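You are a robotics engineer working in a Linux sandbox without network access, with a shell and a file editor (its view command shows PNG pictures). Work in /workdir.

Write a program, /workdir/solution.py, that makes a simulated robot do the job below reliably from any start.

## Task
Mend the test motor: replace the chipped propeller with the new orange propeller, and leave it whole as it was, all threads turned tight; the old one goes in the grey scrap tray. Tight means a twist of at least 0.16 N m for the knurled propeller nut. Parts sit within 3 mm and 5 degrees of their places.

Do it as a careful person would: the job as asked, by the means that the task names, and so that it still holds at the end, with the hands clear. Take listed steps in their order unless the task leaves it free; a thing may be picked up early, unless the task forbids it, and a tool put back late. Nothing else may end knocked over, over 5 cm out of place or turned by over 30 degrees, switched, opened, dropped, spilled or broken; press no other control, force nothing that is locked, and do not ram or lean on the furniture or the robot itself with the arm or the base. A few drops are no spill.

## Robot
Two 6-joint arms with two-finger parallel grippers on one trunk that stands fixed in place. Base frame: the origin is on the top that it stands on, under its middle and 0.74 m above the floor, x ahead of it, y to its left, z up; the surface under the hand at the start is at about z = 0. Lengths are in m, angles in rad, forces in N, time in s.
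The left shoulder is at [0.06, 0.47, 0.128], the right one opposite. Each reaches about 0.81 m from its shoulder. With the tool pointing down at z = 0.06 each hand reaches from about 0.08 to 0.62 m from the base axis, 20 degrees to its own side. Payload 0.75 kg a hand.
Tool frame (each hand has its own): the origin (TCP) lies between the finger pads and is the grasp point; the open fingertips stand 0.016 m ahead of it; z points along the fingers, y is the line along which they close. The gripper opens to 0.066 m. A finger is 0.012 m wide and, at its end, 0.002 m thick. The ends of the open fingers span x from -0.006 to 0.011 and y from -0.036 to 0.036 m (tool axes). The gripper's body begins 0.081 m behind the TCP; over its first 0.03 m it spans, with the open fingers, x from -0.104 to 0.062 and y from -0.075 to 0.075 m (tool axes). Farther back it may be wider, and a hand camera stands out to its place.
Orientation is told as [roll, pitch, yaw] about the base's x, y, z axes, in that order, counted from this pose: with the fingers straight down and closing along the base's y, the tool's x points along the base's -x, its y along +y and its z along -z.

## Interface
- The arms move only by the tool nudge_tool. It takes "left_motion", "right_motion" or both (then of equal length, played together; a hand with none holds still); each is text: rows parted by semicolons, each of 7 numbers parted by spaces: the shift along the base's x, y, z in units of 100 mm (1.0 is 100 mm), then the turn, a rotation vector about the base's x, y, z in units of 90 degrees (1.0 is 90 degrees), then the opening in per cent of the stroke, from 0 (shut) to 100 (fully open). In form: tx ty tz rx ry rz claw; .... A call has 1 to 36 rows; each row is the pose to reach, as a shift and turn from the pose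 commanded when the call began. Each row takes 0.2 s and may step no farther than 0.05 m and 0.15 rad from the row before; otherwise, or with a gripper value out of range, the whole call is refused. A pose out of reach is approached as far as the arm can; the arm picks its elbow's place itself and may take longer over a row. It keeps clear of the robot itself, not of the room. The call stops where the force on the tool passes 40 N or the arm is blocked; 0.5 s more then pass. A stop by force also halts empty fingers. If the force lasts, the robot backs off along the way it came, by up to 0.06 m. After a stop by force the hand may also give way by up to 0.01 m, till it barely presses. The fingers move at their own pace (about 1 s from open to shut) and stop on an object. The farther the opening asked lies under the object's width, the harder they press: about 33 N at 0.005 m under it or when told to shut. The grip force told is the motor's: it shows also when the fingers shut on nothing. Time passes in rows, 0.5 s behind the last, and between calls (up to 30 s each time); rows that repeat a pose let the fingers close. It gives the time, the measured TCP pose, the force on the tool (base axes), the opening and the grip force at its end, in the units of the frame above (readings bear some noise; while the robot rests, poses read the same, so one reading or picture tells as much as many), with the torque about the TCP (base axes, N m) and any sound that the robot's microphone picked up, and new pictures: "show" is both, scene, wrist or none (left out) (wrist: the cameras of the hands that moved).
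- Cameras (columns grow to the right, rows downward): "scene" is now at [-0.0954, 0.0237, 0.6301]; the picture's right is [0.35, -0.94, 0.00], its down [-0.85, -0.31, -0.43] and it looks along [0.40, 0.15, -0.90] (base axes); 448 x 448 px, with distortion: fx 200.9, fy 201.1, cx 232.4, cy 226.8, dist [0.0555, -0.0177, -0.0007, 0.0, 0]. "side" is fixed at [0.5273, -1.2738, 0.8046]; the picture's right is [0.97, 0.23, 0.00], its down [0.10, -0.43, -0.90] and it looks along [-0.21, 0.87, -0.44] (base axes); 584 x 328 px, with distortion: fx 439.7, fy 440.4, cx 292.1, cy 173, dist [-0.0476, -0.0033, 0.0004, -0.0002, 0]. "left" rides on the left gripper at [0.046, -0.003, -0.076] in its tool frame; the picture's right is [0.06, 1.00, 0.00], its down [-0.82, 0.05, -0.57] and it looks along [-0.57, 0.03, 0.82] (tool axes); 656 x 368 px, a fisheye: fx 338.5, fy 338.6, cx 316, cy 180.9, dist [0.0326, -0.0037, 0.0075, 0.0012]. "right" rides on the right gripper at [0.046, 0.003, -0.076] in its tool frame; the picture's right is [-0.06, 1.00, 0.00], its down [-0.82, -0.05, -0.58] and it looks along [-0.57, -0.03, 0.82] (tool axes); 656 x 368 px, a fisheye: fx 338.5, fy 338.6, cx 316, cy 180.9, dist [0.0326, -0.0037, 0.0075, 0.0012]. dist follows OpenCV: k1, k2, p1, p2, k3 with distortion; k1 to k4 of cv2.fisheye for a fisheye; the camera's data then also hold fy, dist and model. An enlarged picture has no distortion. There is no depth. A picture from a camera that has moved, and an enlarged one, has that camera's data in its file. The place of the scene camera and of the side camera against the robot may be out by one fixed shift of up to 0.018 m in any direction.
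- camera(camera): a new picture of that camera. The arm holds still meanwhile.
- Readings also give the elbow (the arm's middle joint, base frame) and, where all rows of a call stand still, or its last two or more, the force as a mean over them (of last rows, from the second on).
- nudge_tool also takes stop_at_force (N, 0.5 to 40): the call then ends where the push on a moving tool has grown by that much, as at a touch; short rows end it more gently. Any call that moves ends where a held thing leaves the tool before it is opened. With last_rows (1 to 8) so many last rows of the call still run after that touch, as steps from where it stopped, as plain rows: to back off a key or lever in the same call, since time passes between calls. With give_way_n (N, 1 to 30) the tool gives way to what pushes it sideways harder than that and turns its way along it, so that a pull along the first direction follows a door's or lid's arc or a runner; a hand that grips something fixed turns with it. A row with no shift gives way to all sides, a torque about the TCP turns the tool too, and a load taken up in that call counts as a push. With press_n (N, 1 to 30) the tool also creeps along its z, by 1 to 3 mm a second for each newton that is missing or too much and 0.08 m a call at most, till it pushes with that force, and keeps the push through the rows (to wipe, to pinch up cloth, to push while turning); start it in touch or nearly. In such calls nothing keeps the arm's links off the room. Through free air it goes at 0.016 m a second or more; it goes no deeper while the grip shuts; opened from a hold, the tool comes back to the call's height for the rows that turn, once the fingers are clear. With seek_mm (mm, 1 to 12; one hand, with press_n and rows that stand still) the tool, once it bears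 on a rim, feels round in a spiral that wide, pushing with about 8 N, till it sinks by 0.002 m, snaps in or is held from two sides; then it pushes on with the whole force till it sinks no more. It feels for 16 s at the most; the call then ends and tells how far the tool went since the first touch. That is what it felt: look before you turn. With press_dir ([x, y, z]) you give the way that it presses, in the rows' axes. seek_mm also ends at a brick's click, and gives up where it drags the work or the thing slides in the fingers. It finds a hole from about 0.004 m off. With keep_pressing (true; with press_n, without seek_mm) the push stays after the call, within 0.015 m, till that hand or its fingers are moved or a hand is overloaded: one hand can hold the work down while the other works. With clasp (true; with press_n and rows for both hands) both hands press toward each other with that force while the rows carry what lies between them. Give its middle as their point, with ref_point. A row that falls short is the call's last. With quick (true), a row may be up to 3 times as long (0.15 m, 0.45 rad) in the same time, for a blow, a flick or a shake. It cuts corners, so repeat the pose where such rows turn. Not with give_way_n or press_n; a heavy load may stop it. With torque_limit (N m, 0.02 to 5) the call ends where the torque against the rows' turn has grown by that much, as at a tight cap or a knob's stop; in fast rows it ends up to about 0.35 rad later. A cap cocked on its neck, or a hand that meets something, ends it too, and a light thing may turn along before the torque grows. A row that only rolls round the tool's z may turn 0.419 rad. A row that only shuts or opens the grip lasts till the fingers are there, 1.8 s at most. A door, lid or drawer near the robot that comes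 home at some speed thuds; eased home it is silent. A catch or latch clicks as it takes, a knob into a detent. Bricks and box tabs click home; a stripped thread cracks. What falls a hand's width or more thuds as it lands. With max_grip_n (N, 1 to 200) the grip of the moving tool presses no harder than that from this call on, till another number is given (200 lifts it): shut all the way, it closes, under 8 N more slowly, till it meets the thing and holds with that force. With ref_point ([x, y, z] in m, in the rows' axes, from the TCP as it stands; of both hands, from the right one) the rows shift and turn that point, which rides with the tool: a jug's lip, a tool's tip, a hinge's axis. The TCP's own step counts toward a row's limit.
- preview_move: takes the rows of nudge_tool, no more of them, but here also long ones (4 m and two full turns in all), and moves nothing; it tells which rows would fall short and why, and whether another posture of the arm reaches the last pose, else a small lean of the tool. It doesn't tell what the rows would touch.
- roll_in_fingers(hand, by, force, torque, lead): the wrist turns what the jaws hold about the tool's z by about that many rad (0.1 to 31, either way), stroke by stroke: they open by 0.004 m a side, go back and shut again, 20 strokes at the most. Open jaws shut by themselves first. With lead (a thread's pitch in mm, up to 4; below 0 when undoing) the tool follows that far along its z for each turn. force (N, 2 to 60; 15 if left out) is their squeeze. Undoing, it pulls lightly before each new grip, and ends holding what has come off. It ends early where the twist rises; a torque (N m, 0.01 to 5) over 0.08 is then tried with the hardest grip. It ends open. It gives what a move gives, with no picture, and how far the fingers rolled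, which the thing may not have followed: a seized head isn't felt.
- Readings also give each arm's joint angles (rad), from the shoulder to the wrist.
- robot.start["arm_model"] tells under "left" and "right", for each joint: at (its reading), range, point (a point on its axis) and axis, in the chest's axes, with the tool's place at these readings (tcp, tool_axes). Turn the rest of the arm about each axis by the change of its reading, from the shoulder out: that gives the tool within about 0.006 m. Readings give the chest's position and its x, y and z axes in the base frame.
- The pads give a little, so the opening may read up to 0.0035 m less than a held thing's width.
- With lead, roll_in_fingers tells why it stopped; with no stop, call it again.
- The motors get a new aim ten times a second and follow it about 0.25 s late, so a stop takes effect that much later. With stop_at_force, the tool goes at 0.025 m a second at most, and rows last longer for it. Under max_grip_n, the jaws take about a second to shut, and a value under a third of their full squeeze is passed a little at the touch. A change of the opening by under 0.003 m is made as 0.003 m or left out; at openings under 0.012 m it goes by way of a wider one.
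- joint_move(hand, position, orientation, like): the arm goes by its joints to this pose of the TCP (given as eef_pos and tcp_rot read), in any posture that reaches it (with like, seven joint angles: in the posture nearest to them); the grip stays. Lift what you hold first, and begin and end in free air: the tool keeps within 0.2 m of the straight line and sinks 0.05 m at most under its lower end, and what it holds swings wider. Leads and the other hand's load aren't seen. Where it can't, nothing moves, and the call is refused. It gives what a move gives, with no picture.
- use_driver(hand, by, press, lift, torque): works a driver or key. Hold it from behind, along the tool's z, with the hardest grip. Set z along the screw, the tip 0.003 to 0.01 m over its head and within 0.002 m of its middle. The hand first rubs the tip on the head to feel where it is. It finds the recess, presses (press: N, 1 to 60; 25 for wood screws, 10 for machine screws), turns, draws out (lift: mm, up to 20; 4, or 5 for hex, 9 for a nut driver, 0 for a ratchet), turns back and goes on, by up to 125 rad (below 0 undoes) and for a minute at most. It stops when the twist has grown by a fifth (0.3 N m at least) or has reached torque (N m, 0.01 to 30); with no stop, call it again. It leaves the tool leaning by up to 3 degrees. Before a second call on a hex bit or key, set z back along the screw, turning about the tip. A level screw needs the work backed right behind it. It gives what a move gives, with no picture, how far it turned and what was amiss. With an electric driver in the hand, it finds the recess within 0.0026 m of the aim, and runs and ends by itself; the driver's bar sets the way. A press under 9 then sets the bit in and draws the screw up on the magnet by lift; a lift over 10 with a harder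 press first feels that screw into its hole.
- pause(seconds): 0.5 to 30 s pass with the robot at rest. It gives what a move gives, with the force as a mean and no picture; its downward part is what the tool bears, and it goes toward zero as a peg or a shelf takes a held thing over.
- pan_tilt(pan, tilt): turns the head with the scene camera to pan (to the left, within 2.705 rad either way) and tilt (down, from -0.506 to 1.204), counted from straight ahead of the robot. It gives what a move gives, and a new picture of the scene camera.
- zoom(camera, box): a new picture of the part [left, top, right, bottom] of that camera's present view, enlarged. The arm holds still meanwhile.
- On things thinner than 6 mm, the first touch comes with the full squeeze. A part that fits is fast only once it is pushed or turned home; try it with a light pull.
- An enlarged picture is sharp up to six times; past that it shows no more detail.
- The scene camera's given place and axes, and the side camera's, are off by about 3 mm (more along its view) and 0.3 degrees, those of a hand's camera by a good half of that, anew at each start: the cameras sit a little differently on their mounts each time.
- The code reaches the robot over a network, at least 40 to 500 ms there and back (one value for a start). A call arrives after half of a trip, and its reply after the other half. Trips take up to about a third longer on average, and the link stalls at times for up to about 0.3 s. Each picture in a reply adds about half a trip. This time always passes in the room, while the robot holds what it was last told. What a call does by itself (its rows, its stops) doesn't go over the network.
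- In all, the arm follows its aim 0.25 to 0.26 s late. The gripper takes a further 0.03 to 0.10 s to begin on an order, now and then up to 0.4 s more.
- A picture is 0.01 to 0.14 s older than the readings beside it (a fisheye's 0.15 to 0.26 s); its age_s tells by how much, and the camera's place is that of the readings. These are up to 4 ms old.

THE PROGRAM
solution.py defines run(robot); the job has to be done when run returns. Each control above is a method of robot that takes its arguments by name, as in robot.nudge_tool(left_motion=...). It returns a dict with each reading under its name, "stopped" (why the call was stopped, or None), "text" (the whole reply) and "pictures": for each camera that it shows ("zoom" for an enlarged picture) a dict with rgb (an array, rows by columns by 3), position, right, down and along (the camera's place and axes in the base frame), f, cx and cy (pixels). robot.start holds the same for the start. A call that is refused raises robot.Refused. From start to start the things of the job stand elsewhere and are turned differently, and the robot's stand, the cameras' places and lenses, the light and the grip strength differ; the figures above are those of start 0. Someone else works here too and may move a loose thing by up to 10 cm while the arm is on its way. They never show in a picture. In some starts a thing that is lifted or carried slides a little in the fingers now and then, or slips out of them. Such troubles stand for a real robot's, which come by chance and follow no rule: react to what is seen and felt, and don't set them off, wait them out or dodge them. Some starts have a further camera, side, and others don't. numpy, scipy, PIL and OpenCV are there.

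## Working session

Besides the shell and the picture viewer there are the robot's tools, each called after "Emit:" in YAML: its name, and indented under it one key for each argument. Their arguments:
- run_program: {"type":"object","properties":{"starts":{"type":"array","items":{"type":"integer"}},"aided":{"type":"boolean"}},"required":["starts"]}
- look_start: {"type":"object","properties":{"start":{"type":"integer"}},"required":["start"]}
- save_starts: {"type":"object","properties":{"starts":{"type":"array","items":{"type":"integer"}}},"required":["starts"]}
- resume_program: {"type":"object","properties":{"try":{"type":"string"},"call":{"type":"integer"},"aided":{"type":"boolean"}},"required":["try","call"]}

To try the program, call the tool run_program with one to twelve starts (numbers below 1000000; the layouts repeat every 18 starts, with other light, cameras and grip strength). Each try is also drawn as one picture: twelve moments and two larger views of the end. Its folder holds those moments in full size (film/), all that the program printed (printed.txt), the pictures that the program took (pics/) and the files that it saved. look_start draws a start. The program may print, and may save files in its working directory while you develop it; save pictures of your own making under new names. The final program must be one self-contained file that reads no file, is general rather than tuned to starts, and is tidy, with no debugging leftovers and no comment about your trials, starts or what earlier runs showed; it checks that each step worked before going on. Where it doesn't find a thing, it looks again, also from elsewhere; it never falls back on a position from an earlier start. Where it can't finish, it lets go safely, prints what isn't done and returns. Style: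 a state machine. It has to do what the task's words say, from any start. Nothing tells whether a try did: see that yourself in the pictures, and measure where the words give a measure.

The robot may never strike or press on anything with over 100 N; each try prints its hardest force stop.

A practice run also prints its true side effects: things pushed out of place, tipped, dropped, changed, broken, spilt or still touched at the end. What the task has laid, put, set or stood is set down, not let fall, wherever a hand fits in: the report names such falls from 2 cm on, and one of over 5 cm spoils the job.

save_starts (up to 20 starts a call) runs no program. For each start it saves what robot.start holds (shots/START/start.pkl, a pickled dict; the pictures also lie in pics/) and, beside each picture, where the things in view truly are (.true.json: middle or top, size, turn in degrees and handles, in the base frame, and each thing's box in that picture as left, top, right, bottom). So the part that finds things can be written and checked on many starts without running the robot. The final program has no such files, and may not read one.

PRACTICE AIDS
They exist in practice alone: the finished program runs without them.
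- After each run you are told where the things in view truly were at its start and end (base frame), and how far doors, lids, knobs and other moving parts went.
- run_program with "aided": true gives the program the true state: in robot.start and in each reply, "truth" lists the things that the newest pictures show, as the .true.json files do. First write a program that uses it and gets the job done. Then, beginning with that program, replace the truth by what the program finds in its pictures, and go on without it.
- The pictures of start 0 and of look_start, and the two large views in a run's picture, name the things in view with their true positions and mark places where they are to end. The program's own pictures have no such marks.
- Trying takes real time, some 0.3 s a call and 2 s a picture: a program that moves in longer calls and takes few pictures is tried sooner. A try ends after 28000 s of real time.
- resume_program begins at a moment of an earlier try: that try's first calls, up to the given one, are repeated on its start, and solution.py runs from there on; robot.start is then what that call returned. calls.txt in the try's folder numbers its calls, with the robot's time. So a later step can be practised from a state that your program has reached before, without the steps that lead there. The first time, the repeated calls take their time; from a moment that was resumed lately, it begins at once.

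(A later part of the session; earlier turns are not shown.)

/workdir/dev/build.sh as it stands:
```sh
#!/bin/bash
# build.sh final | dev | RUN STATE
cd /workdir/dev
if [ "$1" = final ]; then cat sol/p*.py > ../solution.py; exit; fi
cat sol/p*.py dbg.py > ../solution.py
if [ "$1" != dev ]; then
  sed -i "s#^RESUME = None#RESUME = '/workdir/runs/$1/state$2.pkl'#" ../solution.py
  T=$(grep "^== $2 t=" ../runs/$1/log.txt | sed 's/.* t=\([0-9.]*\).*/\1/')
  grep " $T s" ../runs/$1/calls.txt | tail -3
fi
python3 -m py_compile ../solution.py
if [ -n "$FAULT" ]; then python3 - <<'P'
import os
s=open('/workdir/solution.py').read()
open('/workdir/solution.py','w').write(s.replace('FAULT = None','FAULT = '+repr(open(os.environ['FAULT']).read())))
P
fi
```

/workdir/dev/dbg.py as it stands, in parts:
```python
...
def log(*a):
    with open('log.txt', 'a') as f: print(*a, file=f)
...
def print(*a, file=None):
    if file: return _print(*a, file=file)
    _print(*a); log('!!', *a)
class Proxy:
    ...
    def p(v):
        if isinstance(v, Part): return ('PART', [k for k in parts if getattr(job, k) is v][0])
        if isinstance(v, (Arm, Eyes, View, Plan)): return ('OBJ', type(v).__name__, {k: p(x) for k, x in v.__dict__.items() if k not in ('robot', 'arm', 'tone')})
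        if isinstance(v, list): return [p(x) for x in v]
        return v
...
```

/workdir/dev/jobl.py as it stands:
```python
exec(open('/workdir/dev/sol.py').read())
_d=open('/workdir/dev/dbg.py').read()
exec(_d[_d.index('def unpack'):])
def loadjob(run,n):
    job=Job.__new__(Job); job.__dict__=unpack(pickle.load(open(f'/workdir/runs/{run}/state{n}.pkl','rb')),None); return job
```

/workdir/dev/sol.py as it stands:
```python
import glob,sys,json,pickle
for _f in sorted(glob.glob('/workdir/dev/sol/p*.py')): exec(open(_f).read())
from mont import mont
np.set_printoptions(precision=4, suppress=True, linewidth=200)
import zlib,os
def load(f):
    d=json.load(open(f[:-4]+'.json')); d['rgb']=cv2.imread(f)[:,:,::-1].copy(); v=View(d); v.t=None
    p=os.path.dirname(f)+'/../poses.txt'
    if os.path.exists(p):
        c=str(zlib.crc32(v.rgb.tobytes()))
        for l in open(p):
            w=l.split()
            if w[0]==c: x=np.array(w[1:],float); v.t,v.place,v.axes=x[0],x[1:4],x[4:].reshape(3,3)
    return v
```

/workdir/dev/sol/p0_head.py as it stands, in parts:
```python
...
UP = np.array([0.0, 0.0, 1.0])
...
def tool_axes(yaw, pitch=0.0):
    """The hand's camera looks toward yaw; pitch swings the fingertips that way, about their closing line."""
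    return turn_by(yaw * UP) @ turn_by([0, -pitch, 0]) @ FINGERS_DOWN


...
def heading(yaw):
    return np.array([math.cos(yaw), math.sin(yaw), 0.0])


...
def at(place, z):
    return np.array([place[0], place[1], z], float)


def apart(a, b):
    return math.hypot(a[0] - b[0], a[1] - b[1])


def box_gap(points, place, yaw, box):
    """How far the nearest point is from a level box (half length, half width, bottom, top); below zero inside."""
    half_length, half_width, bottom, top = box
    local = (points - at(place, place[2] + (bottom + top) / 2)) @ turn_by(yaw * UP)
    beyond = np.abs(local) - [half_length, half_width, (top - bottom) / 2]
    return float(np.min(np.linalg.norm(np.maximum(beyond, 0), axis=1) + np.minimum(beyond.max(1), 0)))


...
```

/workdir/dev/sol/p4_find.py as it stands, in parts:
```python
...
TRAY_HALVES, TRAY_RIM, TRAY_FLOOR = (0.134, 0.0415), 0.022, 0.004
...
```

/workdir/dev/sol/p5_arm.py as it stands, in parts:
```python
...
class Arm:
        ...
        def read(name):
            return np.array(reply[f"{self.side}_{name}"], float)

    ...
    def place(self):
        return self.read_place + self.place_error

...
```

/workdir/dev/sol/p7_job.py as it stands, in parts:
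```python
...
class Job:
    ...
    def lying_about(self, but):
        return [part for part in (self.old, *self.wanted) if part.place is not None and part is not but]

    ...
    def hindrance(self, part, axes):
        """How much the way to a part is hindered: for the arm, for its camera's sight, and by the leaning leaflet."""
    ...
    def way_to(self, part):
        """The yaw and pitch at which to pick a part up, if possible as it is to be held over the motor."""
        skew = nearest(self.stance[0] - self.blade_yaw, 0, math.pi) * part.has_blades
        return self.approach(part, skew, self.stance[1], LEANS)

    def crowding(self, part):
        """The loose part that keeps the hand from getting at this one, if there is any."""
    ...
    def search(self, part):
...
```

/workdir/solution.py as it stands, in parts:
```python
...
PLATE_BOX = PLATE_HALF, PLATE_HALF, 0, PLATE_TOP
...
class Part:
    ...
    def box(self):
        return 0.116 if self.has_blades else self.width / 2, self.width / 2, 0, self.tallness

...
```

```bash
cd /workdir/dev; cat > t_mv.py <<'P'
import re,glob,numpy as np,math
def parse(l):
    return {m[0]:(np.array([float(x) for x in m[1].split()]),float(m[2])) for m in re.findall(r'\[(\w+) \[([^\]]*)\] ([-\d]+) [-\d]+\]',l)}
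key={'new propeller':'orangpro','washer':'thickwas','nut':'knurlnut','spinner':'whitecon'}
out=[]
for f in sorted(glob.glob('/workdir/runs/0[3-6]*/log.txt')):
    L=[l for l in open(f) if l.startswith('== ') or l.startswith('!!')]
    for i,l in enumerate(L):
        m=re.match(r'!! PICK_UP \((.*)\): it is not where',l)
        if not m: continue
        k=key.get(m[1]); 
        b=parse([x for x in L[:i] if x.startswith('==')][-1])
        aft=[parse(x) for x in L[i:] if x.startswith('==') and 'PICK_UP' in x]
        if not aft or k not in b or k not in aft[0]: continue
        a=aft[0]; d=a[k][0]-b[k][0]
        if np.hypot(*d[:2])<10: continue
        others={n:round(np.hypot(*(v[0]-a[k][0])[:2])) for n,v in a.items() if n!=k and v[0][2]<70}
        print(f.split('/')[3],k,b[k][0][:2],d[:2],round(np.hypot(*d[:2])),'dyaw',a[k][1]-b[k][1],min(others.items(),key=lambda x:x[1]), others.get('motorsta'))
P
python3 t_mv.py
```

```text
042_start110 orangpro [288. 234.] [81. 18.] 83 dyaw 0.0 ('thickwas', 56) 146
043_start111 whitecon [410. 112.] [-72. -67.] 98 dyaw 1.0 ('chipppro', 133) 142
043_start112 thickwas [273.  63.] [-39.  72.] 82 dyaw -22.0 ('whitecon', 64) 203
043_start115 thickwas [204.  27.] [53. 27.] 59 dyaw 1.0 ('motorsta', 109) 109
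043_start117 whitecon [421. 206.] [50.  1.] 50 dyaw -2.0 ('motorsta', 162) 162
051_start136 thickwas [416. 271.] [35. 68.] 76 dyaw -20.0 ('knurlnut', 90) 246
051_start137 thickwas [468. 409.] [ 13. -52.] 54 dyaw 10.0 ('whitecon', 99) 240
051_start141 knurlnut [417. 335.] [-18.  59.] 62 dyaw -11.0 ('whitecon', 214) 295
051_start142 whitecon [271. 225.] [-28.  71.] 76 dyaw -2.0 ('motorsta', 235) 235
054_start149 orangpro [255. 214.] [59. 44.] 74 dyaw -2.0 ('thickwas', 59) 223
058_start6 knurlnut [440. 222.] [37. 50.] 62 dyaw 12.0 ('whitecon', 129) 285
059_start2 thickwas [222. 150.] [-84.  22.] 87 dyaw 3.0 ('whitecon', 163) 247
060_start14 knurlnut [311. 332.] [ 84. -24.] 87 dyaw -2.0 ('orangpro', 91) 236
062_start10 thickwas [212.  26.] [-5. 76.] 76 dyaw 2.0 ('whitecon', 132) 138
065_start403 knurlnut [419. 346.] [-31. -88.] 93 dyaw -24.0 ('whitecon', 104) 134
065_start408 thickwas [482. 325.] [-82. -12.] 83 dyaw -9.0 ('whitecon', 106) 173
065_start410 orangpro [337. 238.] [-76.  33.] 83 dyaw 3.0 ('thickwas', 98) 248
```

```bash
cd /workdir/dev; cat > t_mc2.py <<'P'
exec(open('jobl.py').read())
import re,time
rng=np.random.default_rng(int(sys.argv[1]))
def outline(p):
    hl,hw=p.box[:2]
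    if p.has_blades: return np.array([p.place+a*heading(p.yaw)+b*heading(p.yaw+math.pi/2) for a in np.linspace(-hl,hl,25) for b in (-hw,hw)])+0.003*UP
    return np.array([p.place+hw*heading(t) for t in np.arange(0,6.28,0.5)])+0.003*UP
for run in sys.argv[2:]:
    L=open(f'/workdir/runs/{run}/log.txt').read()
    n=int(re.search(r'== (\d+) t=\S+ PICK_UP new',L)[1]); job=loadjob(run,n)
    res={}
    for name in ('new','washer','nut','spinner'):
        part=getattr(job,name); home=part.place.copy(); tally=Counter(); bad=[]
        try: y,p=job.way_to(part); base=round(job.hindrance(part,tool_axes(y,p)),1),round(p,2)
        except Trouble: base='X'
        for _ in range(30 if name=='new' else 8):
            for _ in range(200):
                part.place=home+rng.uniform(0.05,0.1)*heading(rng.uniform(0,6.28)); o=outline(part)
                boxes=[(job.stand,job.blade_yaw,PLATE_BOX),(at(job.tray[0],0),job.tray[1],(*TRAY_HALVES,0,0.02))]+[(x.place,x.yaw,x.box) for x in job.lying_about(part)]
                if min(box_gap(o,*b) for b in boxes)>0.015 and o[:,0].max()<job.eyes.mat[1,0]+0.0 and min(apart(q,job.arm.shoulder) for q in o)>0.09: break
            try: job.way_to(part); tally['ok']+=1
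            except Trouble:
                c=job.crowding(part)
                if c:
                    keep=c.place
                    try:
                        job.way_to(c); c.place=None; job.way_to(part); tally['crowd']+=1
                    except Trouble: tally['crowdX']+=1; bad.append(('c',np.round(part.place[:2]*1000),round(apart(part.place,job.stand)*1000)))
                    c.place=keep
                else: tally['X']+=1; bad.append((np.round(part.place[:2]*1000),round(apart(part.place,job.stand)*1000),round(apart(part.place,job.arm.shoulder)*1000)))
        part.place=home
        print(run,name,base,dict(tally),bad,flush=True)
        if name=='new': job.on_motor=[part]; part.yaw=job.blade_yaw; part.place=None
        else: job.on_motor.append(part); part.place=None
P
(timeout 560 python3 t_mc2.py 1 065_start40{0,1,2,3,4,5} 055_start160 055_start161 055_start163 > mc_a.txt 2>&1 &) ; timeout 560 python3 t_mc2.py 2 065_start4{06,07,08,09,10,11} 055_start165 057_start0 057_start2 > mc_b.txt 2>&1; sleep 10; cat mc_a.txt mc_b.txt | sed 's/array//g' | cut -c1-330
```

```text
065_start400 new (0.0, np.float64(0.0)) {'ok': 30} []
065_start400 washer (0.0, np.float64(0.0)) {'ok': 8} []
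065_start400 nut (0.2, np.float64(0.0)) {'ok': 8} []
065_start400 spinner (0.0, np.float64(0.0)) {'ok': 8} []
065_start401 new (0.0, np.float64(0.0)) {'ok': 30} []
065_start401 washer (0.0, np.float64(0.0)) {'ok': 8} []
065_start401 nut (0.0, np.float64(0.0)) {'ok': 8} []
065_start401 spinner (0.0, np.float64(0.0)) {'ok': 8} []
065_start402 new (0.0, np.float64(0.0)) {'ok': 30} []
065_start402 washer (0.0, np.float64(0.0)) {'ok': 8} []
065_start402 nut (0.0, np.float64(0.0)) {'ok': 8} []
065_start402 spinner (0.0, np.float64(0.0)) {'ok': 8} []
065_start403 new (0.2, np.float64(0.0)) {'ok': 30} []
065_start403 washer (0.0, np.float64(0.0)) {'ok': 8} []
065_start403 nut (0.0, np.float64(0.0)) {'ok': 8} []
065_start403 spinner (0.0, np.float64(0.0)) {'ok': 8} []
065_start404 new (0.0, np.float64(-0.2)) {'ok': 30} []
065_start404 washer (0.0, np.float64(0.0)) {'ok': 8} []
065_start404 nut (0.0, np.float64(0.0)) {'ok': 8} []
065_start404 spinner (0.0, np.float64(0.0)) {'ok': 8} []
065_start405 new (0.0, np.float64(-0.2)) {'ok': 30} []
065_start405 washer (0.0, np.float64(-0.2)) {'ok': 8} []
065_start405 nut (0.0, np.float64(-0.2)) {'ok': 8} []
065_start405 spinner (0.0, np.float64(-0.2)) {'ok': 8} []
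055_start160 new (0.0, np.float64(0.0)) {'ok': 27, 'crowd': 3} []
055_start160 washer (0.0, np.float64(0.0)) {'ok': 8} []
055_start160 nut (0.2, np.float64(0.0)) {'ok': 8} []
055_start160 spinner (0.2, np.float64(0.0)) {'ok': 8} []
055_start161 new (0.0, np.float64(0.0)) {'ok': 30} []
055_start161 washer (0.0, np.float64(0.0)) {'ok': 8} []
065_start406 new (0.1, np.float64(-0.2)) {'ok': 30} []
065_start406 washer (0.0, np.float64(0.0)) {'ok': 8} []
065_start406 nut (0.1, np.float64(0.0)) {'ok': 8} []
065_start406 spinner (0.2, np.float64(0.0)) {'ok': 8} []
065_start407 new (0.0, np.float64(0.0)) {'ok': 30} []
065_start407 washer (0.0, np.float64(0.0)) {'ok': 8} []
065_start407 nut (0.0, np.float64(0.0)) {'ok': 8} []
065_start407 spinner (0.0, np.float64(0.0)) {'ok': 8} []
065_start408 new (0.0, np.float64(0.0)) {'ok': 30} []
065_start408 washer (0.0, np.float64(0.0)) {'ok': 8} []
065_start408 nut (0.0, np.float64(0.0)) {'ok': 8} []
065_start408 spinner (0.2, np.float64(0.0)) {'ok': 8} []
065_start409 new (0.0, np.float64(0.0)) {'ok': 30} []
065_start409 washer (0.2, np.float64(0.0)) {'ok': 8} []
065_start409 nut (0.0, np.float64(0.0)) {'ok': 8} []
065_start409 spinner (0.1, np.float64(0.0)) {'ok': 8} []
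065_start410 new (0.0, np.float64(0.0)) {'ok': 30} []
065_start410 washer (0.0, np.float64(0.0)) {'ok': 8} []
065_start410 nut (0.0, np.float64(0.0)) {'ok': 8} []
065_start410 spinner (0.0, np.float64(0.0)) {'ok': 8} []
065_start411 new (0.2, np.float64(0.0)) {'ok': 30} []
065_start411 washer (0.1, np.float64(0.0)) {'ok': 8} []
065_start411 nut (0.0, np.float64(0.0)) {'ok': 8} []
065_start411 spinner (0.2, np.float64(0.0)) {'ok': 8} []
055_start165 new (0.0, np.float64(0.0)) {'ok': 30} []
055_start165 washer (0.0, np.float64(0.0)) {'ok': 8} []
055_start165 nut (0.0, np.float64(0.0)) {'ok': 8} []
055_start165 spinner (0.0, np.float64(0.0)) {'ok': 8} []
Traceback (most recent call last):
  File "/workdir/dev/t_mc2.py", line 10, in <module>
    n=int(re.search(r'== (\d+) t=\S+ PICK_UP new',L)[1]); job=loadjob(run,n)
          ~~~~~~~~~~~~~~~~~~~~~~~~~~~~~~~~~~~~~~~~~~^^^
TypeError: 'NoneType' object is not subscriptable
```

```bash
cd /workdir/dev; cat mc_a.txt | tail -7 | cut -c1-200; ./build.sh 065_start401 12
```

```text
055_start160 new (0.0, np.float64(0.0)) {'ok': 27, 'crowd': 3} []
055_start160 washer (0.0, np.float64(0.0)) {'ok': 8} []
055_start160 nut (0.2, np.float64(0.0)) {'ok': 8} []
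055_start160 spinner (0.2, np.float64(0.0)) {'ok': 8} []
055_start161 new (0.0, np.float64(0.0)) {'ok': 30} []
055_start161 washer (0.0, np.float64(0.0)) {'ok': 8} []
055_start161 nut (0.1, np.float64(0.0)) {'ok': 8} []
266 354.6 s pause
```

Emit:
resume_program:
  try: "065_start401"
  call: 266
  aided: true

```text
start 401: the program ran to its end; ended at 806 s after 376 calls; force stops 0; side effects: none; picture: runs/066_start401/film.png
truly, at the start (base frame, m): motor test stand middle [0.388, 0.048, 0.061], turned -82.0 degrees; orange propeller middle [0.255, 0.214, 0.006], turned 178.0 degrees; white spinner cone middle [0.388, 0.048, 0.115], turned -82.0 degrees; chipped propeller middle [0.386, 0.058, 0.083], turned -82.0 degrees; scrap top [0.194, -0.119, 0.004], turned -84.0 degrees; grey scrap tray middle [0.194, -0.119, 0.011], turned -84.0 degrees; yellow supply lead middle [0.266, -0.251, 0.003]; yellow plug middle [0.305, -0.29, 0.006], turned -90.0 degrees; leaflet middle [0.597, 0.072, 0.133], turned -92.0 degrees; white plug middle [0.324, -0.343, 0.006], turned -90.0 degrees; white lead middle [0.229, -0.395, 0.002]; white plug middle [0.324, -0.447, 0.006], turned -90.0 degrees
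truly, at the end (base frame, m): motor test stand middle [0.388, 0.048, 0.061], turned -82.0 degrees; orange propeller middle [0.388, 0.048, 0.083], turned -82.0 degrees; white spinner cone middle [0.388, 0.048, 0.115], turned -93.0 degrees; chipped propeller middle [0.205, -0.121, 0.01], turned -173.0 degrees; scrap top [0.194, -0.119, 0.004], turned -84.0 degrees; white plug middle [0.324, -0.447, 0.006], turned -90.0 degrees; white lead middle [0.229, -0.395, 0.002]; red plug middle [0.328, -0.493, 0.006], turned -90.0 degrees; white plug middle [0.324, -0.343, 0.006], turned -90.0 degrees; yellow plug middle [0.305, -0.29, 0.006], turned -90.0 degrees; yellow supply lead middle [0.266, -0.251, 0.003]; purple hard-case pack middle [0.422, -0.625, 0.028], turned -90.0 degrees; grey scrap tray middle [0.194, -0.119, 0.011], turned -84.0 degrees
While looking for the new propeller: the hand cannot get at that place
The motor is mended.
```

```bash
cd /workdir/dev; cat sol/p1_view.py sol/p2_grid.py sol/p3_edges.py sol/p6_eyes.py
```

```text
# ---------------------------------------------------------------- cameras

class View:
    """A picture with its lens and the camera's pose."""

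    def __init__(self, picture):
        self.rgb = np.asarray(picture["rgb"])
        self.size = np.array(self.rgb.shape[1::-1])
        self.place = np.array(picture["position"], float)
        u, _, vt = np.linalg.svd(np.column_stack([picture[k] for k in ("right", "down", "along")]))
        self.axes = u @ vt
        self.focal = np.array([picture["f"], picture.get("fy", picture["f"])], float)
        self.centre = np.array([picture["cx"], picture["cy"]], float)
        self.model = picture.get("model")
        self.dist = picture.get("dist")
        self.tone = 50 * np.log(self.rgb.astype(np.float32) + 12)

    def pixels(self, points):
        """Pixels of points given in the camera's axes."""
        x, y, z = np.moveaxis(points, -1, 0)
        if self.model == "fisheye":
            r = np.hypot(x, y) + 1e-12
            t = np.arctan2(r, z)
            gain = t * np.polyval([*self.dist[3::-1], 1], t * t) / r
            u, v = x * gain, y * gain
        else:
            u, v = x / np.maximum(z, 1e-4), y / np.maximum(z, 1e-4)
            if self.model:
                k1, k2, p1, p2, k3 = self.dist
                r2 = np.minimum(u * u + v * v, 3.0)
                gain = np.polyval([k3, k2, k1, 1], r2)
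                u, v = (u * gain + 2 * p1 * u * v + p2 * (r2 + 2 * u * u),
                        v * gain + 2 * p2 * u * v + p1 * (r2 + 2 * v * v))
        return np.stack([u, v], -1) * self.focal + self.centre

    def project(self, points):
        return self.pixels((np.asarray(points, float) - self.place) @ self.axes)

    def rays(self, pixels):
        """Unit directions of pixels, found by walking along the lens model."""
        slopes = np.zeros_like(pixels, float)
        for _ in range(30):
            rays = np.column_stack([slopes, np.ones(len(slopes))])
            slopes += (pixels - self.pixels(rays)) / self.focal
        return unit(rays) @ self.axes.T

    def shows(self, pixels, margin=0):
        return np.all((pixels >= margin) & (pixels <= self.size - 1 - margin), axis=-1)

    def along_ray(self, points, z):
        """The points at height z that look the same as the given ones."""
        rays = points - self.place
        return self.place + rays * (z - self.place[2]) / rays[..., 2:]

    def outline(self, points, tangents):
        """Pixels and unit normals of points on a curve."""
        pixels = self.project(points)
        step = unit(self.project(points + 1e-4 * tangents) - pixels)
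        return pixels, np.column_stack([step[:, 1], -step[:, 0]])


def sample(image, pixels, border=cv2.BORDER_REPLICATE):
    pixels = np.asarray(pixels, np.float32)
    return cv2.remap(image, pixels[..., 0], pixels[..., 1], cv2.INTER_LINEAR, borderMode=border)


class Plan:
    """A level square, on which pictures are drawn as seen from above."""

    def __init__(self, view, centre, half, cell):
        self.cell = cell
        steps = np.arange(-round(half / cell), round(half / cell) + 1) * cell
        self.x, self.y = np.meshgrid(centre[0] + steps, centre[1] + steps, indexing="ij")
        self.z = centre[2]
        self.pixels = view.project(np.dstack([self.x, self.y, np.full_like(self.x, self.z)]))
        self.seen = view.shows(self.pixels)

    def draw(self, image):
        return sample(image, self.pixels)

    def distance(self, place):
        return np.hypot(self.x - place[0], self.y - place[1])

    def best(self, score):
        k = np.unravel_index(score.argmax(), score.shape)
        return np.array([self.x[k], self.y[k], self.z]), float(score[k])


def is_green(rgb):
    r, g, b = cv2.split(cv2.GaussianBlur(rgb.astype(np.float32), (0, 0), 1.2) + 2)
    return (g > 1.17 * r) & (g > b) & (b > 0.5 * g) & (g > 25)


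# ---------------------------------------------------------------- the mat's grid

FINE, COARSE = 0.01, 0.05


def grid_lines(view):
    """Two layers: how much lighter the mat is than its surroundings, and where it shows."""
    mask = cv2.erode(is_green(view.rgb).astype(np.uint8), np.ones((5, 5), np.uint8)).astype(np.float32)
    grey = view.rgb.astype(np.float32).sum(2) + 10
    base = cv2.GaussianBlur(grey * mask, (0, 0), 4) / (cv2.GaussianBlur(mask, (0, 0), 4) + 1e-4)
    return np.dstack([np.clip(grey / (base + 1e-3) - 1, -0.15, 0.25) * mask, mask])


def grid_patches(view, lines, on_mat, cells):
    """Windowed patches of the mat from above: middle, x values, y values and line pattern."""
    middle = np.round(view.place + view.axes[:, 2] * view.place[2] * 0.6, 3)
    plan = Plan(view, at(middle, 0), 0.24, 0.001)
    both = plan.draw(lines) * (plan.seen & on_mat(plan.x, plan.y))[..., None]
    window = np.outer(*[np.hanning(cells + 2)[1:-1]] * 2)
    starts = range(0, len(both) - cells, cells // 2)
    for i in starts:
        for j in starts:
            pattern, weight = (both[i:i + cells, j:j + cells, k] * window for k in (0, 1))
            total = weight.sum()
            if total > 0.45 * window.sum():
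                xs, ys = plan.x[i:i + cells, 0], plan.y[0, j:j + cells]
                middle = np.array([weight.sum(1) @ xs, weight.sum(0) @ ys, 0]) / total
                yield middle, xs, ys, (pattern - weight * pattern.sum() / total) / total


def on_table(view, change, rays):
    """Where rays meet the table, once the camera is shifted and turned by change."""
    place, rays = view.place + change[:3], rays @ (turn_by(change[3:]) @ view.axes).T
    return place[:2] - rays[:, :2] * (place[2] / rays[:, 2])[:, None]


def move_view(view, change):
    view.place, view.axes = view.place + change[:3], turn_by(change[3:]) @ view.axes


def match_line_spacing(view, lines, on_mat):
    """Set the camera's height and axes by the spacing and direction of the lines."""
    sweep, found = np.arange(-24.0, 25.0), []
    for middle, xs, ys, pattern in grid_patches(view, lines, on_mat, 56):
        for axis in (0, 1):
            fx, fy = sweep + (axis == 0) / FINE, sweep + (axis == 1) / FINE
            power = np.abs(np.exp(-2j * np.pi * np.outer(fx, xs)) @ pattern @ np.exp(-2j * np.pi * np.outer(ys, fy)))
            i, j = np.unravel_index(power.argmax(), power.shape)
            if 0 < min(i, j) and max(i, j) < len(sweep) - 1 and power[i, j] > 0.002:
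                found.append([*middle, axis, fx[i] + peak_offset(*power[i - 1:i + 2, j]),
                              fy[j] + peak_offset(*power[i, j - 1:j + 2])])
    if len(found) < 8:
        return False
    found = np.array(found)
    pick = np.arange(len(found)), found[:, 3].astype(int)
    rays = [(found[:, :3] + step - view.place) @ view.axes for step in ([0, 0, 0], [0.002, 0, 0], [0, 0.002, 0])]

    def residuals(x):
        here, along_x, along_y = (on_table(view, np.r_[0, 0, x], r)[pick] / (0.002 * FINE) for r in rays)
        return np.r_[along_x - here - found[:, 4], along_y - here - found[:, 5]]

    move_view(view, np.r_[0, 0, robust_fit(residuals, 1.5, [0.015, 0.1, 0.1, 0.1])[0]])
    return True


def match_line_places(view, lines, on_mat):
    """Move the camera till the fine lines lie on whole centimetres; gives the share that does."""
    patches = list(grid_patches(view, lines, on_mat, 36))
    if len(patches) < 25:
        return 0.0
    middles = np.array([patch[0] for patch in patches])
    waves = np.array([[pattern.sum(1) @ np.exp(2j * np.pi * xs / FINE), pattern.sum(0) @ np.exp(2j * np.pi * ys / FINE)]
                      for _, xs, ys, pattern in patches])
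    weight = np.minimum(np.abs(waves) / (np.median(np.abs(waves)) + 1e-12), 1.3)
    common = np.angle((np.exp(1j * np.angle(waves)) * weight).sum(0)) * FINE / (2 * np.pi)
    wanted = middles[:, :2] - np.angle(waves) * FINE / (2 * np.pi) + common
    rays = (middles - view.place) @ view.axes
    change, left = robust_fit(lambda x: (nearest(on_table(view, x, rays) - wanted, 0, FINE) * weight).ravel(),
                              0.0004, [0.02, 0.02, 0.01, 0.05, 0.05, 0.05])
    move_view(view, change - np.r_[common, 0, 0, 0, 0])
    return float(np.mean(np.abs(left) < 0.0008 * weight.ravel()))


def match_coarse_lines(view, lines, on_mat):
    """Shift the camera by whole fine cells till the bold lines lie on multiples of their spacing; in doubt by none."""
    count = round(COARSE / FINE)
    votes = np.zeros((2, count))
    for _, xs, ys, pattern in grid_patches(view, lines, on_mat, 36):
        for axis, (values, profile) in enumerate(((xs, pattern.sum(1)), (ys, pattern.sum(0)))):
            line = np.round(values / FINE).astype(int)
            close = np.abs(values / FINE - line) < 0.16
            np.add.at(votes[axis], line[close] % count, profile[close])
    votes[:, 0] += 0.25 * np.abs(votes[:, 0])
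    view.place = view.place - at(votes.argmax(1) * FINE, 0)


def register(view, on_mat):
    """Correct a view's pose by the grid, at once or by way of the lines' spacing; else it stays as it was."""
    place, axes, lines = view.place, view.axes, grid_lines(view)
    best, pose = 0.78, None
    for rounds in (0, 2):
        view.place, view.axes = place, axes
        if best < 0.92 and all(match_line_spacing(view, lines, on_mat) for _ in range(rounds)):
            share = [match_line_places(view, lines, on_mat) for _ in range(3)][-1]
            if share > best:
                best, pose = share, (view.place, view.axes)
    view.place, view.axes = pose or (place, axes)
    if pose:
        match_coarse_lines(view, lines, on_mat)
        view.place = at(nearest(view.place[:2], place[:2], COARSE), view.place[2])
    return pose is not None


# ---------------------------------------------------------------- edges and shapes

def peak_offset(before, peak, after):
    return 0.5 * (before - after) / np.minimum(before - 2 * peak + after, -1e-12)


def fit_edges(view, model, prior, reaches, rising=False):
    """Fit the unknowns of model, which gives pixels and normals, to the picture's edges.

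    Gives the unknowns and the share of the outline that lies on an edge.
    """
    image, x, share = cv2.GaussianBlur(view.tone, (0, 0), 0.8), np.zeros(len(prior)), 0.0
    for reach in reaches:
        pixels, normals = model(x)
        steps = np.arange(-reach - 1, reach + 1.01, 0.5)
        across = sample(image, pixels[:, None] + steps[None, :, None] * normals[:, None])
        steps, rise = steps[2:-2], across[:, 4:] - across[:, :-4]
        rise = rise.mean(2) if rising else np.linalg.norm(rise, axis=2)
        k = np.clip((rise * np.exp(-0.5 * (steps / reach / 1.2) ** 2)).argmax(1), 1, len(steps) - 2)
        before, peak, after = (rise[np.arange(len(k)), k + j] for j in (-1, 0, 1))
        good = (peak > 4) & (peak >= before) & (peak >= after) & view.shows(pixels, reach)
        if good.sum() < 8:
            return x, 0.0
        edge = pixels + (steps[k] + 0.5 * peak_offset(before, peak, after))[:, None] * normals
        x, left = robust_fit(lambda x: ((model(x)[0] - edge) * normals).sum(1)[good], max(0.7, reach / 4), prior, x)
        share = float(np.sum(np.abs(left) < max(1.2, reach / 3)) / len(good))
    return x, share


def polyline(corners, counts):
    """Points and tangents along straight edges."""
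    points, tangents = [], []
    for a, b, count in zip(corners, corners[1:], counts):
        points.append(a + np.linspace(0.08, 0.92, count)[:, None] * (b - a))
        tangents.append(np.tile(unit(b - a), (count, 1)))
    return np.vstack(points), np.vstack(tangents)


def rectangle(centre, yaw, half_length, half_width):
    along, across = heading(yaw) * half_length, heading(yaw + math.pi / 2) * half_width
    corners = [centre + i * along + j * across for i, j in ((1, 1), (-1, 1), (-1, -1), (1, -1), (1, 1))]
    return polyline(corners, [round(half / 0.0015) for half in (half_length, half_width) * 2])


def circles(centre, radii, count=72):
    angles = np.arange(count) * 2 * math.pi / count
    spokes = np.column_stack([np.cos(angles), np.sin(angles), 0 * angles])
    return np.vstack([centre + r * spokes for r in radii]), np.tile(np.cross(UP, spokes), (len(radii), 1))


def edge_field(view, plan):
    """Edge directions from above, as vectors of the doubled angle whose length levels off at one."""
    image = cv2.GaussianBlur(plan.draw(view.tone), (0, 0), 1.3)
    gx, gy = (cv2.Sobel(image, cv2.CV_32F, j, i, scale=1.3 / 8) for i, j in ((1, 0), (0, 1)))
    strength = ((gx * gx + gy * gy).sum(2) + 4) / (plan.seen + np.float32(1e-9))
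    return (gx * gx - gy * gy).sum(2) / strength, (2 * gx * gy).sum(2) / strength


def mean_over(layer, cell, points, weights=1.0):
    """For each place of a plan, the weighted mean of a layer over points laid round that place."""
    half = int(np.abs(points[:, :2]).max() / cell) + 3
    kernel = np.zeros((2 * half + 1,) * 2, np.float32)
    np.add.at(kernel, tuple((np.round(points[:, :2] / cell).astype(int) + half).T), weights / len(points))
    return cv2.filter2D(np.float32(layer), -1, cv2.GaussianBlur(kernel, (0, 0), 0.6), borderType=cv2.BORDER_CONSTANT)


def votes(field, cell, points, tangents):
    """For each place of a plan, how well an outline round it follows the edges (up to one)."""
    x, y = tangents[:, 0], tangents[:, 1]
    return mean_over(field[0], cell, points, y * y - x * x) + mean_over(field[1], cell, points, -2 * x * y)


# ---------------------------------------------------------------- looking

BENCH = np.array([0.34, 0.14, 0.0])      # the middle of what the arm can work on
BENCH_HALF = 0.34


class Eyes:
    """The hand's camera and the scene camera, with their pictures put into the grid's frame."""

    def __init__(self, robot, arm):
        self.robot, self.arm = robot, arm
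        self.lens = View(robot.start["pictures"][arm.side])
        self.told_mount = arm.axes.T @ (self.lens.place - arm.place)
        self.mount, self.mount_axes, self.mount_fit = self.told_mount, arm.axes.T @ self.lens.axes, 0.0
        self.head, self.head_shift, self.head_turn = None, np.zeros(3), np.eye(3)
        self.mat = np.array([[-1.0, -1.0], [1.0, 1.0]])
        self.fixed = False
        self.measure_mount(self.lens, arm.place, arm.axes)

    def on_mat(self, x, y):
        return (x > self.mat[0, 0]) & (x < self.mat[1, 0]) & (y > self.mat[0, 1]) & (y < self.mat[1, 1])

    def measure_mount(self, view, place, axes):
        """Learn where the camera sits on the hand from where it shows the open fingers."""
        if self.arm.width > FULL_GAP - 0.0005:
            offset, share = finger_offset(view, place, axes)
            if share > self.mount_fit:
                self.mount, self.mount_fit = self.told_mount - offset, share

    def hand_view(self, picture):
        """A picture of the hand's camera, posed by the arm's known error; and the tool's pose as read."""
        view, arm = View(picture), self.arm
        axes = arm.read_axes if "dist" not in picture else view.axes @ self.mount_axes.T
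        place = view.place - axes @ self.told_mount
        if "dist" in picture and self.mount_fit < 0.9:
            self.measure_mount(view, place, axes)
        view.place = place + arm.place_error + arm.axes_error @ axes @ self.mount
        view.axes = arm.axes_error @ view.axes
        return view, place, axes

    def look(self):
        """A picture from the hand; where it shows the grid, the arm learns its true pose from it."""
        side = self.arm.side
        self.arm.come_to_rest()
        view, place, axes = self.hand_view(self.robot.camera(camera=side)["pictures"][side])
        self.fixed = register(view, self.on_mat)
        if self.fixed:
            true_axes = view.axes @ self.mount_axes.T
            self.arm.axes_error = true_axes @ axes.T
            self.arm.place_error = view.place - true_axes @ self.mount - place
        return view

    def zoom(self, camera, wide, point, half):
        middle = wide.project(point)
        half = half * wide.focal[0] / np.linalg.norm(point - wide.place)
        half = np.clip(half, wide.size[0] / 12, wide.size[1] / 2 - 1)
        middle = np.clip(middle, half, wide.size - half)
        box = [int(x) for x in (*middle - half, *middle + half)]
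        return self.robot.zoom(camera=camera, box=box)["pictures"]["zoom"]

    def close_up(self, point, half=0.024):
        """An enlarged picture from the hand."""
        self.arm.come_to_rest()
        self.lens.place, self.lens.axes = self.arm.place + self.arm.axes @ self.mount, self.arm.axes @ self.mount_axes
        return self.hand_view(self.zoom(self.arm.side, self.lens, point, half))[0]

    def head_view(self, picture):
        view = View(picture)
        view.place, view.axes = view.place + self.head_shift, self.head_turn @ view.axes
        return view

    def turn_head(self, pan, tilt):
        self.head_shift, self.head_turn = np.zeros(3), np.eye(3)
        self.head = View(self.robot.pan_tilt(pan=pan, tilt=tilt)["pictures"]["scene"])

    def overview(self, point=BENCH, half=BENCH_HALF):
        """An enlarged picture from the head."""
        return self.head_view(self.zoom("scene", self.head, point, half))

    def correct_head(self, view, shift, turn):
        """Shift and turn a picture from the head, and all that follow."""
        self.head_shift, self.head_turn = self.head_shift + shift, turn @ self.head_turn
        for each in (view, self.head):
            each.place, each.axes = each.place + shift, turn @ each.axes

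    def register_head(self, view):
        place, axes = view.place, view.axes
        found = register(view, self.on_mat)
        shift, turn = view.place - place, view.axes @ axes.T
        view.place, view.axes = place, axes
        self.correct_head(view, shift, turn)
        return found

    def find_mat(self, view, near):
        """Note the bounds of the mat round a place; gives a plan with the room that is free on it."""
        plan = Plan(view, BENCH, 0.42, 0.003)
        green = (plan.draw(is_green(view.rgb).astype(np.float32)) > 0.5) & plan.seen
        green = cv2.morphologyEx(green.astype(np.uint8), cv2.MORPH_OPEN, np.ones((3, 3), np.uint8))
        labels = cv2.connectedComponents(green, connectivity=4)[1]
        counts = np.bincount(labels[(plan.distance(near) < 0.2) & (green > 0)], minlength=2)
        if counts.max() < 500:
            raise Trouble("the mat does not show")
        mat = labels == counts.argmax()
        self.mat = np.array([[f(plan.x[mat]), f(plan.y[mat])] for f in (np.min, np.max)]) + [[-0.006], [0.006]]
        free = (green & self.on_mat(plan.x, plan.y)).astype(np.uint8)
        free = cv2.morphologyEx(free, cv2.MORPH_CLOSE, np.ones((3, 3), np.uint8))
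        plan.room = cv2.distanceTransform(free, cv2.DIST_L2, 5) * plan.cell
        return plan
```

```bash
cd /workdir/dev; cat sol/p4_find.py
```

```text
# ---------------------------------------------------------------- finding things

PLATE_HALF, PLATE_TOP = 0.0635, 0.012
BLADE_HEIGHT, SHAFT_TIP, TIP_RADIUS = 0.083, 0.122, 0.00295
TRAY_HALVES, TRAY_RIM, TRAY_FLOOR = (0.134, 0.0415), 0.022, 0.004
SPINNER_SHAPE = np.array([[0, 19.9], [8, 19.6], [16, 19.3], [22, 17.3], [28, 15.2], [33, 13.9], [38, 11.5],
                          [42, 8.8], [45, 6.0], [47, 3.2], [48, 0]]) / 1000
BLADE_SHAPE = np.array([[20, 6.6], [40, 10.5], [55, 11.5], [70, 11.1], [90, 9.2], [105, 6.5]]) / 1000
FINGER_SHAPE = np.array([[11.4, 43.6, 0.6], [8.9, 33, 17.4], [-1.3, 33, 17.4], [-6.3, 33, -12.1]]) / 1000


def orangeness(rgb):
    r, g, b = cv2.split(cv2.GaussianBlur(rgb.astype(np.float32), (0, 0), 0.7) + 4)
    return np.clip((r / g - 1.42) / 0.2, 0, 1) * (g > 1.1 * b) * (r > 60)


def redness(rgb):
    r, g, b = cv2.split(cv2.GaussianBlur(rgb.astype(np.float32), (0, 0), 0.7) + 4)
    return ((r > 2 * g) & (g < 1.25 * b) & (r > 60)).astype(np.float32)


def greyness(rgb):
    r, g, b = cv2.split(cv2.GaussianBlur(rgb.astype(np.float32), (0, 0), 1.0) + 4)
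    return ((r > 0.85 * g) & (r < 1.55 * b)).astype(np.float32)


def tint_round(view, bore, radius):
    """Green over red and blue over green on the face round a bore."""
    r, g, b = np.median(sample(view.rgb, view.project(circles(bore, [radius])[0])[None])[0], 0) + 4.0
    return np.array([g / r, b / g])


def is_black(rgb):
    return (cv2.GaussianBlur(rgb, (0, 0), 1.0).max(2) < 85) & ~is_green(rgb)


def finger_offset(view, place, axes):
    """Where the open fingers show, in the tool's axes, against where they should; and how well they fit."""
    def model(x):
        sides = []
        for side in (1, -1):
            points, tangents = polyline(FINGER_SHAPE * [1, side, 1], (25, 25, 35))
            sides.append(view.outline(place + (points + x) @ axes.T, -side * tangents @ axes.T))
        return tuple(np.vstack(part) for part in zip(*sides))

    return fit_edges(view, model, [0.003] * 3, (12, 6, 3, 2), rising=True)


def find_rectangle(view, guess, span, halves, yaws, cell, solid=False):
    """The best level, grey rectangle near a guess: its middle, its yaw and the share of its edges that shows.

    Of a solid one, the lower edges that face the camera count as well.
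    """
    def edges(middle, yaw):
        points, tangents = rectangle(middle, yaw, *halves)
        facing = (np.cross(tangents, UP) * (view.place - points)).sum(1) > 0.15 * view.place[2]
        lower = facing & solid
        return np.vstack([points, points[lower] * [1, 1, 0]]), np.vstack([tangents, tangents[lower]])

    plan = Plan(view, guess, span + math.hypot(*halves) + 0.02, cell)
    field, grey, found = edge_field(view, plan), plan.draw(greyness(view.rgb)), []
    for yaw in yaws:
        inside = np.vstack([rectangle(np.zeros(3), yaw, halves[0] - k, halves[1] - k)[0] for k in (0.008, 0.02)])
        points, tangents = edges(guess, yaw)
        score = votes(field, cell, view.along_ray(points, guess[2]) - guess, tangents)
        score = score + 0.3 * mean_over(grey, cell, inside)
        found.append((*plan.best(np.where(plan.distance(guess) <= span, score, -1)), yaw))
    middle, _, yaw = max(found, key=lambda entry: entry[1])
    points, tangents = edges(middle, yaw)

    def model(x):
        turn = turn_by(x[2] * UP).T
        return view.outline((points - middle) @ turn + middle + at(x, 0), tangents @ turn)

    x, share = fit_edges(view, model, [0.005, 0.005, 0.05], (5, 3, 2))
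    return middle + at(x, 0), yaw + x[2], share


def find_plate(view, guess, span, yaw=None):
    """The middle and yaw of the stand's plate, and the share of its edges that shows."""
    halves, guess = (PLATE_HALF, PLATE_HALF), at(guess, PLATE_TOP)
    if yaw is None:
        guess, yaw, _ = find_rectangle(view, guess, span, halves, np.radians(np.arange(0, 90, 4)), 0.002, True)
        span = 0.02
    return find_rectangle(view, guess, span, halves, yaw + np.radians(np.arange(-6, 7, 1.5)), 0.001, True)


def find_lock(view, stand, yaw):
    """The side of the stand on which the red knob of the motor's lock shows; both sides, if it doesn't show."""
    sides = yaw + np.array([-1, 1]) * math.pi / 2
    knobs = [circles(at(stand + 0.057 * heading(side), 0.057), [0.002, 0.005])[0] for side in sides]
    red = sample(redness(view.rgb), view.project(knobs)).mean(1)
    return sides[red >= red.max() - 0.05]


def blade_points(yaw, radii):
    return np.outer(np.r_[radii, -np.asarray(radii)], heading(yaw))


def blade_direction(view, hub):
    """The yaw of the blades round a hub, and how fully orange they show along it.

    What is black may be a finger in front of a blade, so it counts neither for nor against.
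    """
    def mean_at(layer, points, yaws):
        pixels = view.project(hub + points @ Rotation.from_rotvec(-np.outer(yaws, UP)).as_matrix())
        return (sample(layer, pixels) * view.shows(pixels)).mean(1)

    orange, yaws = orangeness(view.rgb), np.radians(np.arange(0, 180, 1.0))
    fullness = mean_at(orange, blade_points(0, np.arange(0.035, 0.09, 0.002)), yaws)
    yaws = yaws[fullness.argmax()] + np.radians(np.arange(-18, 18, 0.2))
    blade = np.array([[r, k * np.interp(r, *BLADE_SHAPE.T), 0]
                      for r in np.arange(0.024, 0.1, 0.003) for k in np.linspace(-0.97, 0.97, 25)])
    evidence = orange - (1 - orange) * ~is_black(view.rgb)
    return yaws[mean_at(evidence, np.vstack([blade, -blade]), yaws).argmax()], float(fullness.max())


def propeller_candidates(view, guess, span, count=5):
    """Middles of the long orange things on the table, the likeliest first."""
    plan = Plan(view, guess, span + 0.15, 0.002)
    orange, score = plan.draw(orangeness(view.rgb)) * plan.seen, -1
    for yaw in np.radians(np.arange(0, 180, 3)):
        blades = blade_points(yaw, np.arange(0.02, 0.112, 0.002))
        beside = heading(yaw + math.pi / 2) * 0.02
        beyond = np.tile(blade_points(yaw, np.arange(0.12, 0.14, 0.002)), (5, 1))
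        around = np.vstack([blades + beside, blades - beside, beyond])
        score = np.maximum(score, mean_over(orange, plan.cell, blades) - mean_over(orange, plan.cell, around))
    score = np.where(plan.distance(guess) <= span, score, -1)
    for _ in range(count):
        place, best = plan.best(score)
        if best > 0.3:
            yield place
        score[plan.distance(place) < 0.06] = -1


def ring_votes(view, radii, guess, span, cell):
    plan = Plan(view, guess, span + max(radii) + 5 * cell, cell)
    score = votes(edge_field(view, plan), cell, *circles(np.zeros(3), radii, 360))
    return plan.best(np.where(plan.distance(guess) <= span, score, -1))


def find_ring(view, radii, guess, span, slack=0.0, cell=0.00025):
    """The middle of a level ring near a guess whose height is known within slack, and how well it fits."""
    heights = guess[2] + 0.002 * np.arange(-round(slack / 0.002), round(slack / 0.002) + 1)
    middle, score = max((ring_votes(view, radii, view.along_ray(guess, z), span, cell) for z in heights),
                        key=lambda entry: entry[1])
    reach = max(2, round(0.0005 * view.focal[0] / np.linalg.norm(middle - view.place)))
    x, _ = fit_edges(view, lambda x: view.outline(*circles(middle + x, radii)),
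                     [0.003, 0.003, max(slack, 1e-5)], (reach + 1, reach))
    return middle + x, score


def ring_on_shaft(view, radii, axis, heights):
    """The height at which a ring sits on the shaft, and how well it fits."""
    middle, score = max((ring_votes(view, radii, at(axis, z), 0.0003, 0.00025) for z in heights),
                        key=lambda entry: entry[1])
    x, _ = fit_edges(view, lambda x: view.outline(*circles(middle + x, radii)), [0.0002, 0.0002, 0.002], (4, 3))
    return middle[2] + x[2], score


def ring_tilt(view, radii, middle, hinge):
    """The middle of a ring that may be tilted about a hinge, and that tilt."""
    points, tangents = circles(np.zeros(3), radii)

    def model(x):
        turn = turn_by(x[3] * hinge).T
        return view.outline(middle + x[:3] + points @ turn, tangents @ turn)

    x, _ = fit_edges(view, model, [0.003, 0.003, 0.003, 0.2], (8, 5, 3))
    return middle + x[:3], x[3]


@cache
def ring_edges(bore, radius, height):
    """The edges of a thick ring seen from over its x axis: points, tangents, and which lie inside its outline."""
    top, hole, under = (circles(UP * z / 2, [r], 60) for z, r in ((height, radius), (height, bore), (-height, radius)))
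    sides = [polyline(np.array([[0, y, -height / 2], [0, y, height / 2]]), [round(10 * height / radius)])
             for y in (-radius, radius)]
    near = top[0][:, 0] > 0
    points, tangents = (np.vstack(each) for each in zip(top, hole, (under[0][near], under[1][near]), *sides))
    return points, tangents, np.r_[near, np.ones(60), np.zeros(len(points) - 120)]


def middle_height(shape, tilt):
    """How high the middle of a ring (bore, radius, height) is over its lowest point."""
    return shape[1] * abs(math.sin(tilt)) + shape[2] / 2 * abs(math.cos(tilt))


def tipped_edges(view, shape, place, yaw, tilt):
    """Points and tangents on a ring whose axis is tilted toward a yaw, and how much each counts."""
    middle, axis = place + middle_height(shape, tilt) * UP, math.sin(tilt) * heading(yaw) + math.cos(tilt) * UP
    sight, (points, tangents, inside) = unit(view.place - middle), ring_edges(*shape)
    axis = math.copysign(1, axis @ sight) * axis
    side = unit(np.cross(axis, sight))
    frame = np.array([np.cross(side, axis), side, axis])
    return middle + points @ frame, tangents @ frame, np.where(inside, axis @ sight, 1)


def find_tipped(view, shape, guess, span, slack, cell):
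    """A ring that leans or stands on its rim near a place on the floor: its place, yaw and tilt, and its fit."""
    plan = Plan(view, guess + shape[1] * UP, span + 0.025, cell)
    field = edge_field(view, plan)

    def best(near, span, yaw, tilt):
        points, tangents, weights = tipped_edges(view, shape, near, yaw, tilt)
        points, ahead = (view.along_ray(points + step * tangents, plan.z) for step in (0, 1e-4))
        weights = weights * np.linalg.norm(ahead - points, axis=1)
        score = votes(field, cell, points - near, unit(ahead - points) * np.sqrt(weights / weights.mean())[:, None])
        place, score = plan.best(np.where(plan.distance(near) <= span, score, -1))
        return at(place, near[2]), yaw, tilt, score

    poses = [(yaw, tilt) for tilt in (0.55, 1.05) for yaw in np.arange(16) * math.pi / 8]
    poses += [(yaw, math.pi / 2) for yaw in np.arange(12) * math.pi / 12]
    place, yaw, tilt, _ = max((best(guess, span, *pose) for pose in poses), key=lambda entry: entry[3])
    reach = max(2, round(0.001 * view.focal[0] / np.linalg.norm(place - view.place)))

    def model(x):
        return view.outline(*tipped_edges(view, shape, place + x[:3], yaw + x[3], tilt + x[4])[:2])

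    x, _ = fit_edges(view, model, [0.003, 0.003, max(slack, 1e-5), 0.2, 0.1], (reach + 1, reach))
    return best(place + x[:3], cell, yaw + x[3], tilt + x[4])


def countersink(view, middle, bore):
    """How clearly a second edge shows round a bore."""
    radii = bore + np.arange(-14, 86) * 0.00005
    spokes = circles(np.zeros(3), [1.0])[0][:, None] * radii[:, None]
    tones = sample(cv2.GaussianBlur(view.tone, (0, 0), 0.8), view.project(middle + spokes))
    edges = np.linalg.norm(tones[:, 4:] - tones[:, :-4], axis=2)
    near, face = edges[:, :44], edges[:, 54:]
    second = np.where(np.abs(np.arange(44) - near.argmax(1)[:, None]) > 8, near, 0)
    return float(np.median(second.max(1) - face.max(1)))


def spinner_outline(view, top):
    """Pixels and outward normals of the outline of a spinner with its point at top."""
    depth = SPINNER_SHAPE[-1, 0]
    surface = np.vstack([circles(UP * (z - depth), [r], 90)[0] for z, r in SPINNER_SHAPE])
    pixels = view.project(top + surface)
    normals = circles(np.zeros(3), [1.0], 90)[0][:, :2]
    return pixels[(pixels @ normals.T).argmax(0)], normals


def find_spinner(view, guess, span, slack=0.0):
    """The point of an upright spinner near a guess whose height is known within slack, and how well it fits."""
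    pixels, _ = spinner_outline(view, guess)
    middle = guess - UP * SPINNER_SHAPE[-1, 0] / 2
    rim = view.along_ray(view.place + view.rays(pixels), middle[2])
    sides = np.roll(rim, -3, 0) - np.roll(rim, 3, 0)
    plan = Plan(view, middle, span + 0.045, 0.0007)
    score = votes(edge_field(view, plan), plan.cell, rim - middle, unit(sides))
    score += 0.5 * mean_over(plan.draw(greyness(view.rgb)), plan.cell, 0.8 * (rim - middle))
    top = at(plan.best(np.where(plan.distance(middle) <= span, score, -1))[0], guess[2])
    x, share = fit_edges(view, lambda x: spinner_outline(view, top + x), [0.003, 0.003, max(slack, 1e-5)], (10, 6, 4))
    return top + x, share


def likeness(before, after, place, half):
    """How alike two pictures show the edges round a place (up to one)."""
    plans = [(view, Plan(view, place, half, 0.001)) for view in (before, after)]
    a, b = (np.ravel(edge_field(view, plan)) for view, plan in plans)
    return float(a @ b / np.linalg.norm(a) / np.linalg.norm(b))
```

```bash
cd /workdir/dev; ./build.sh final; awk 'length>120' ../solution.py | head; python3 -m py_compile ../solution.py; grep -nE "open\(|pickle|truth|import " ../solution.py; cp ../solution.py final_v1.py
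```

```text
6:import math
7:from collections import Counter
8:from dataclasses import dataclass, replace
9:from enum import Enum, auto
10:from functools import cache
12:import cv2
13:import numpy as np
14:from scipy.spatial.transform import Rotation
```

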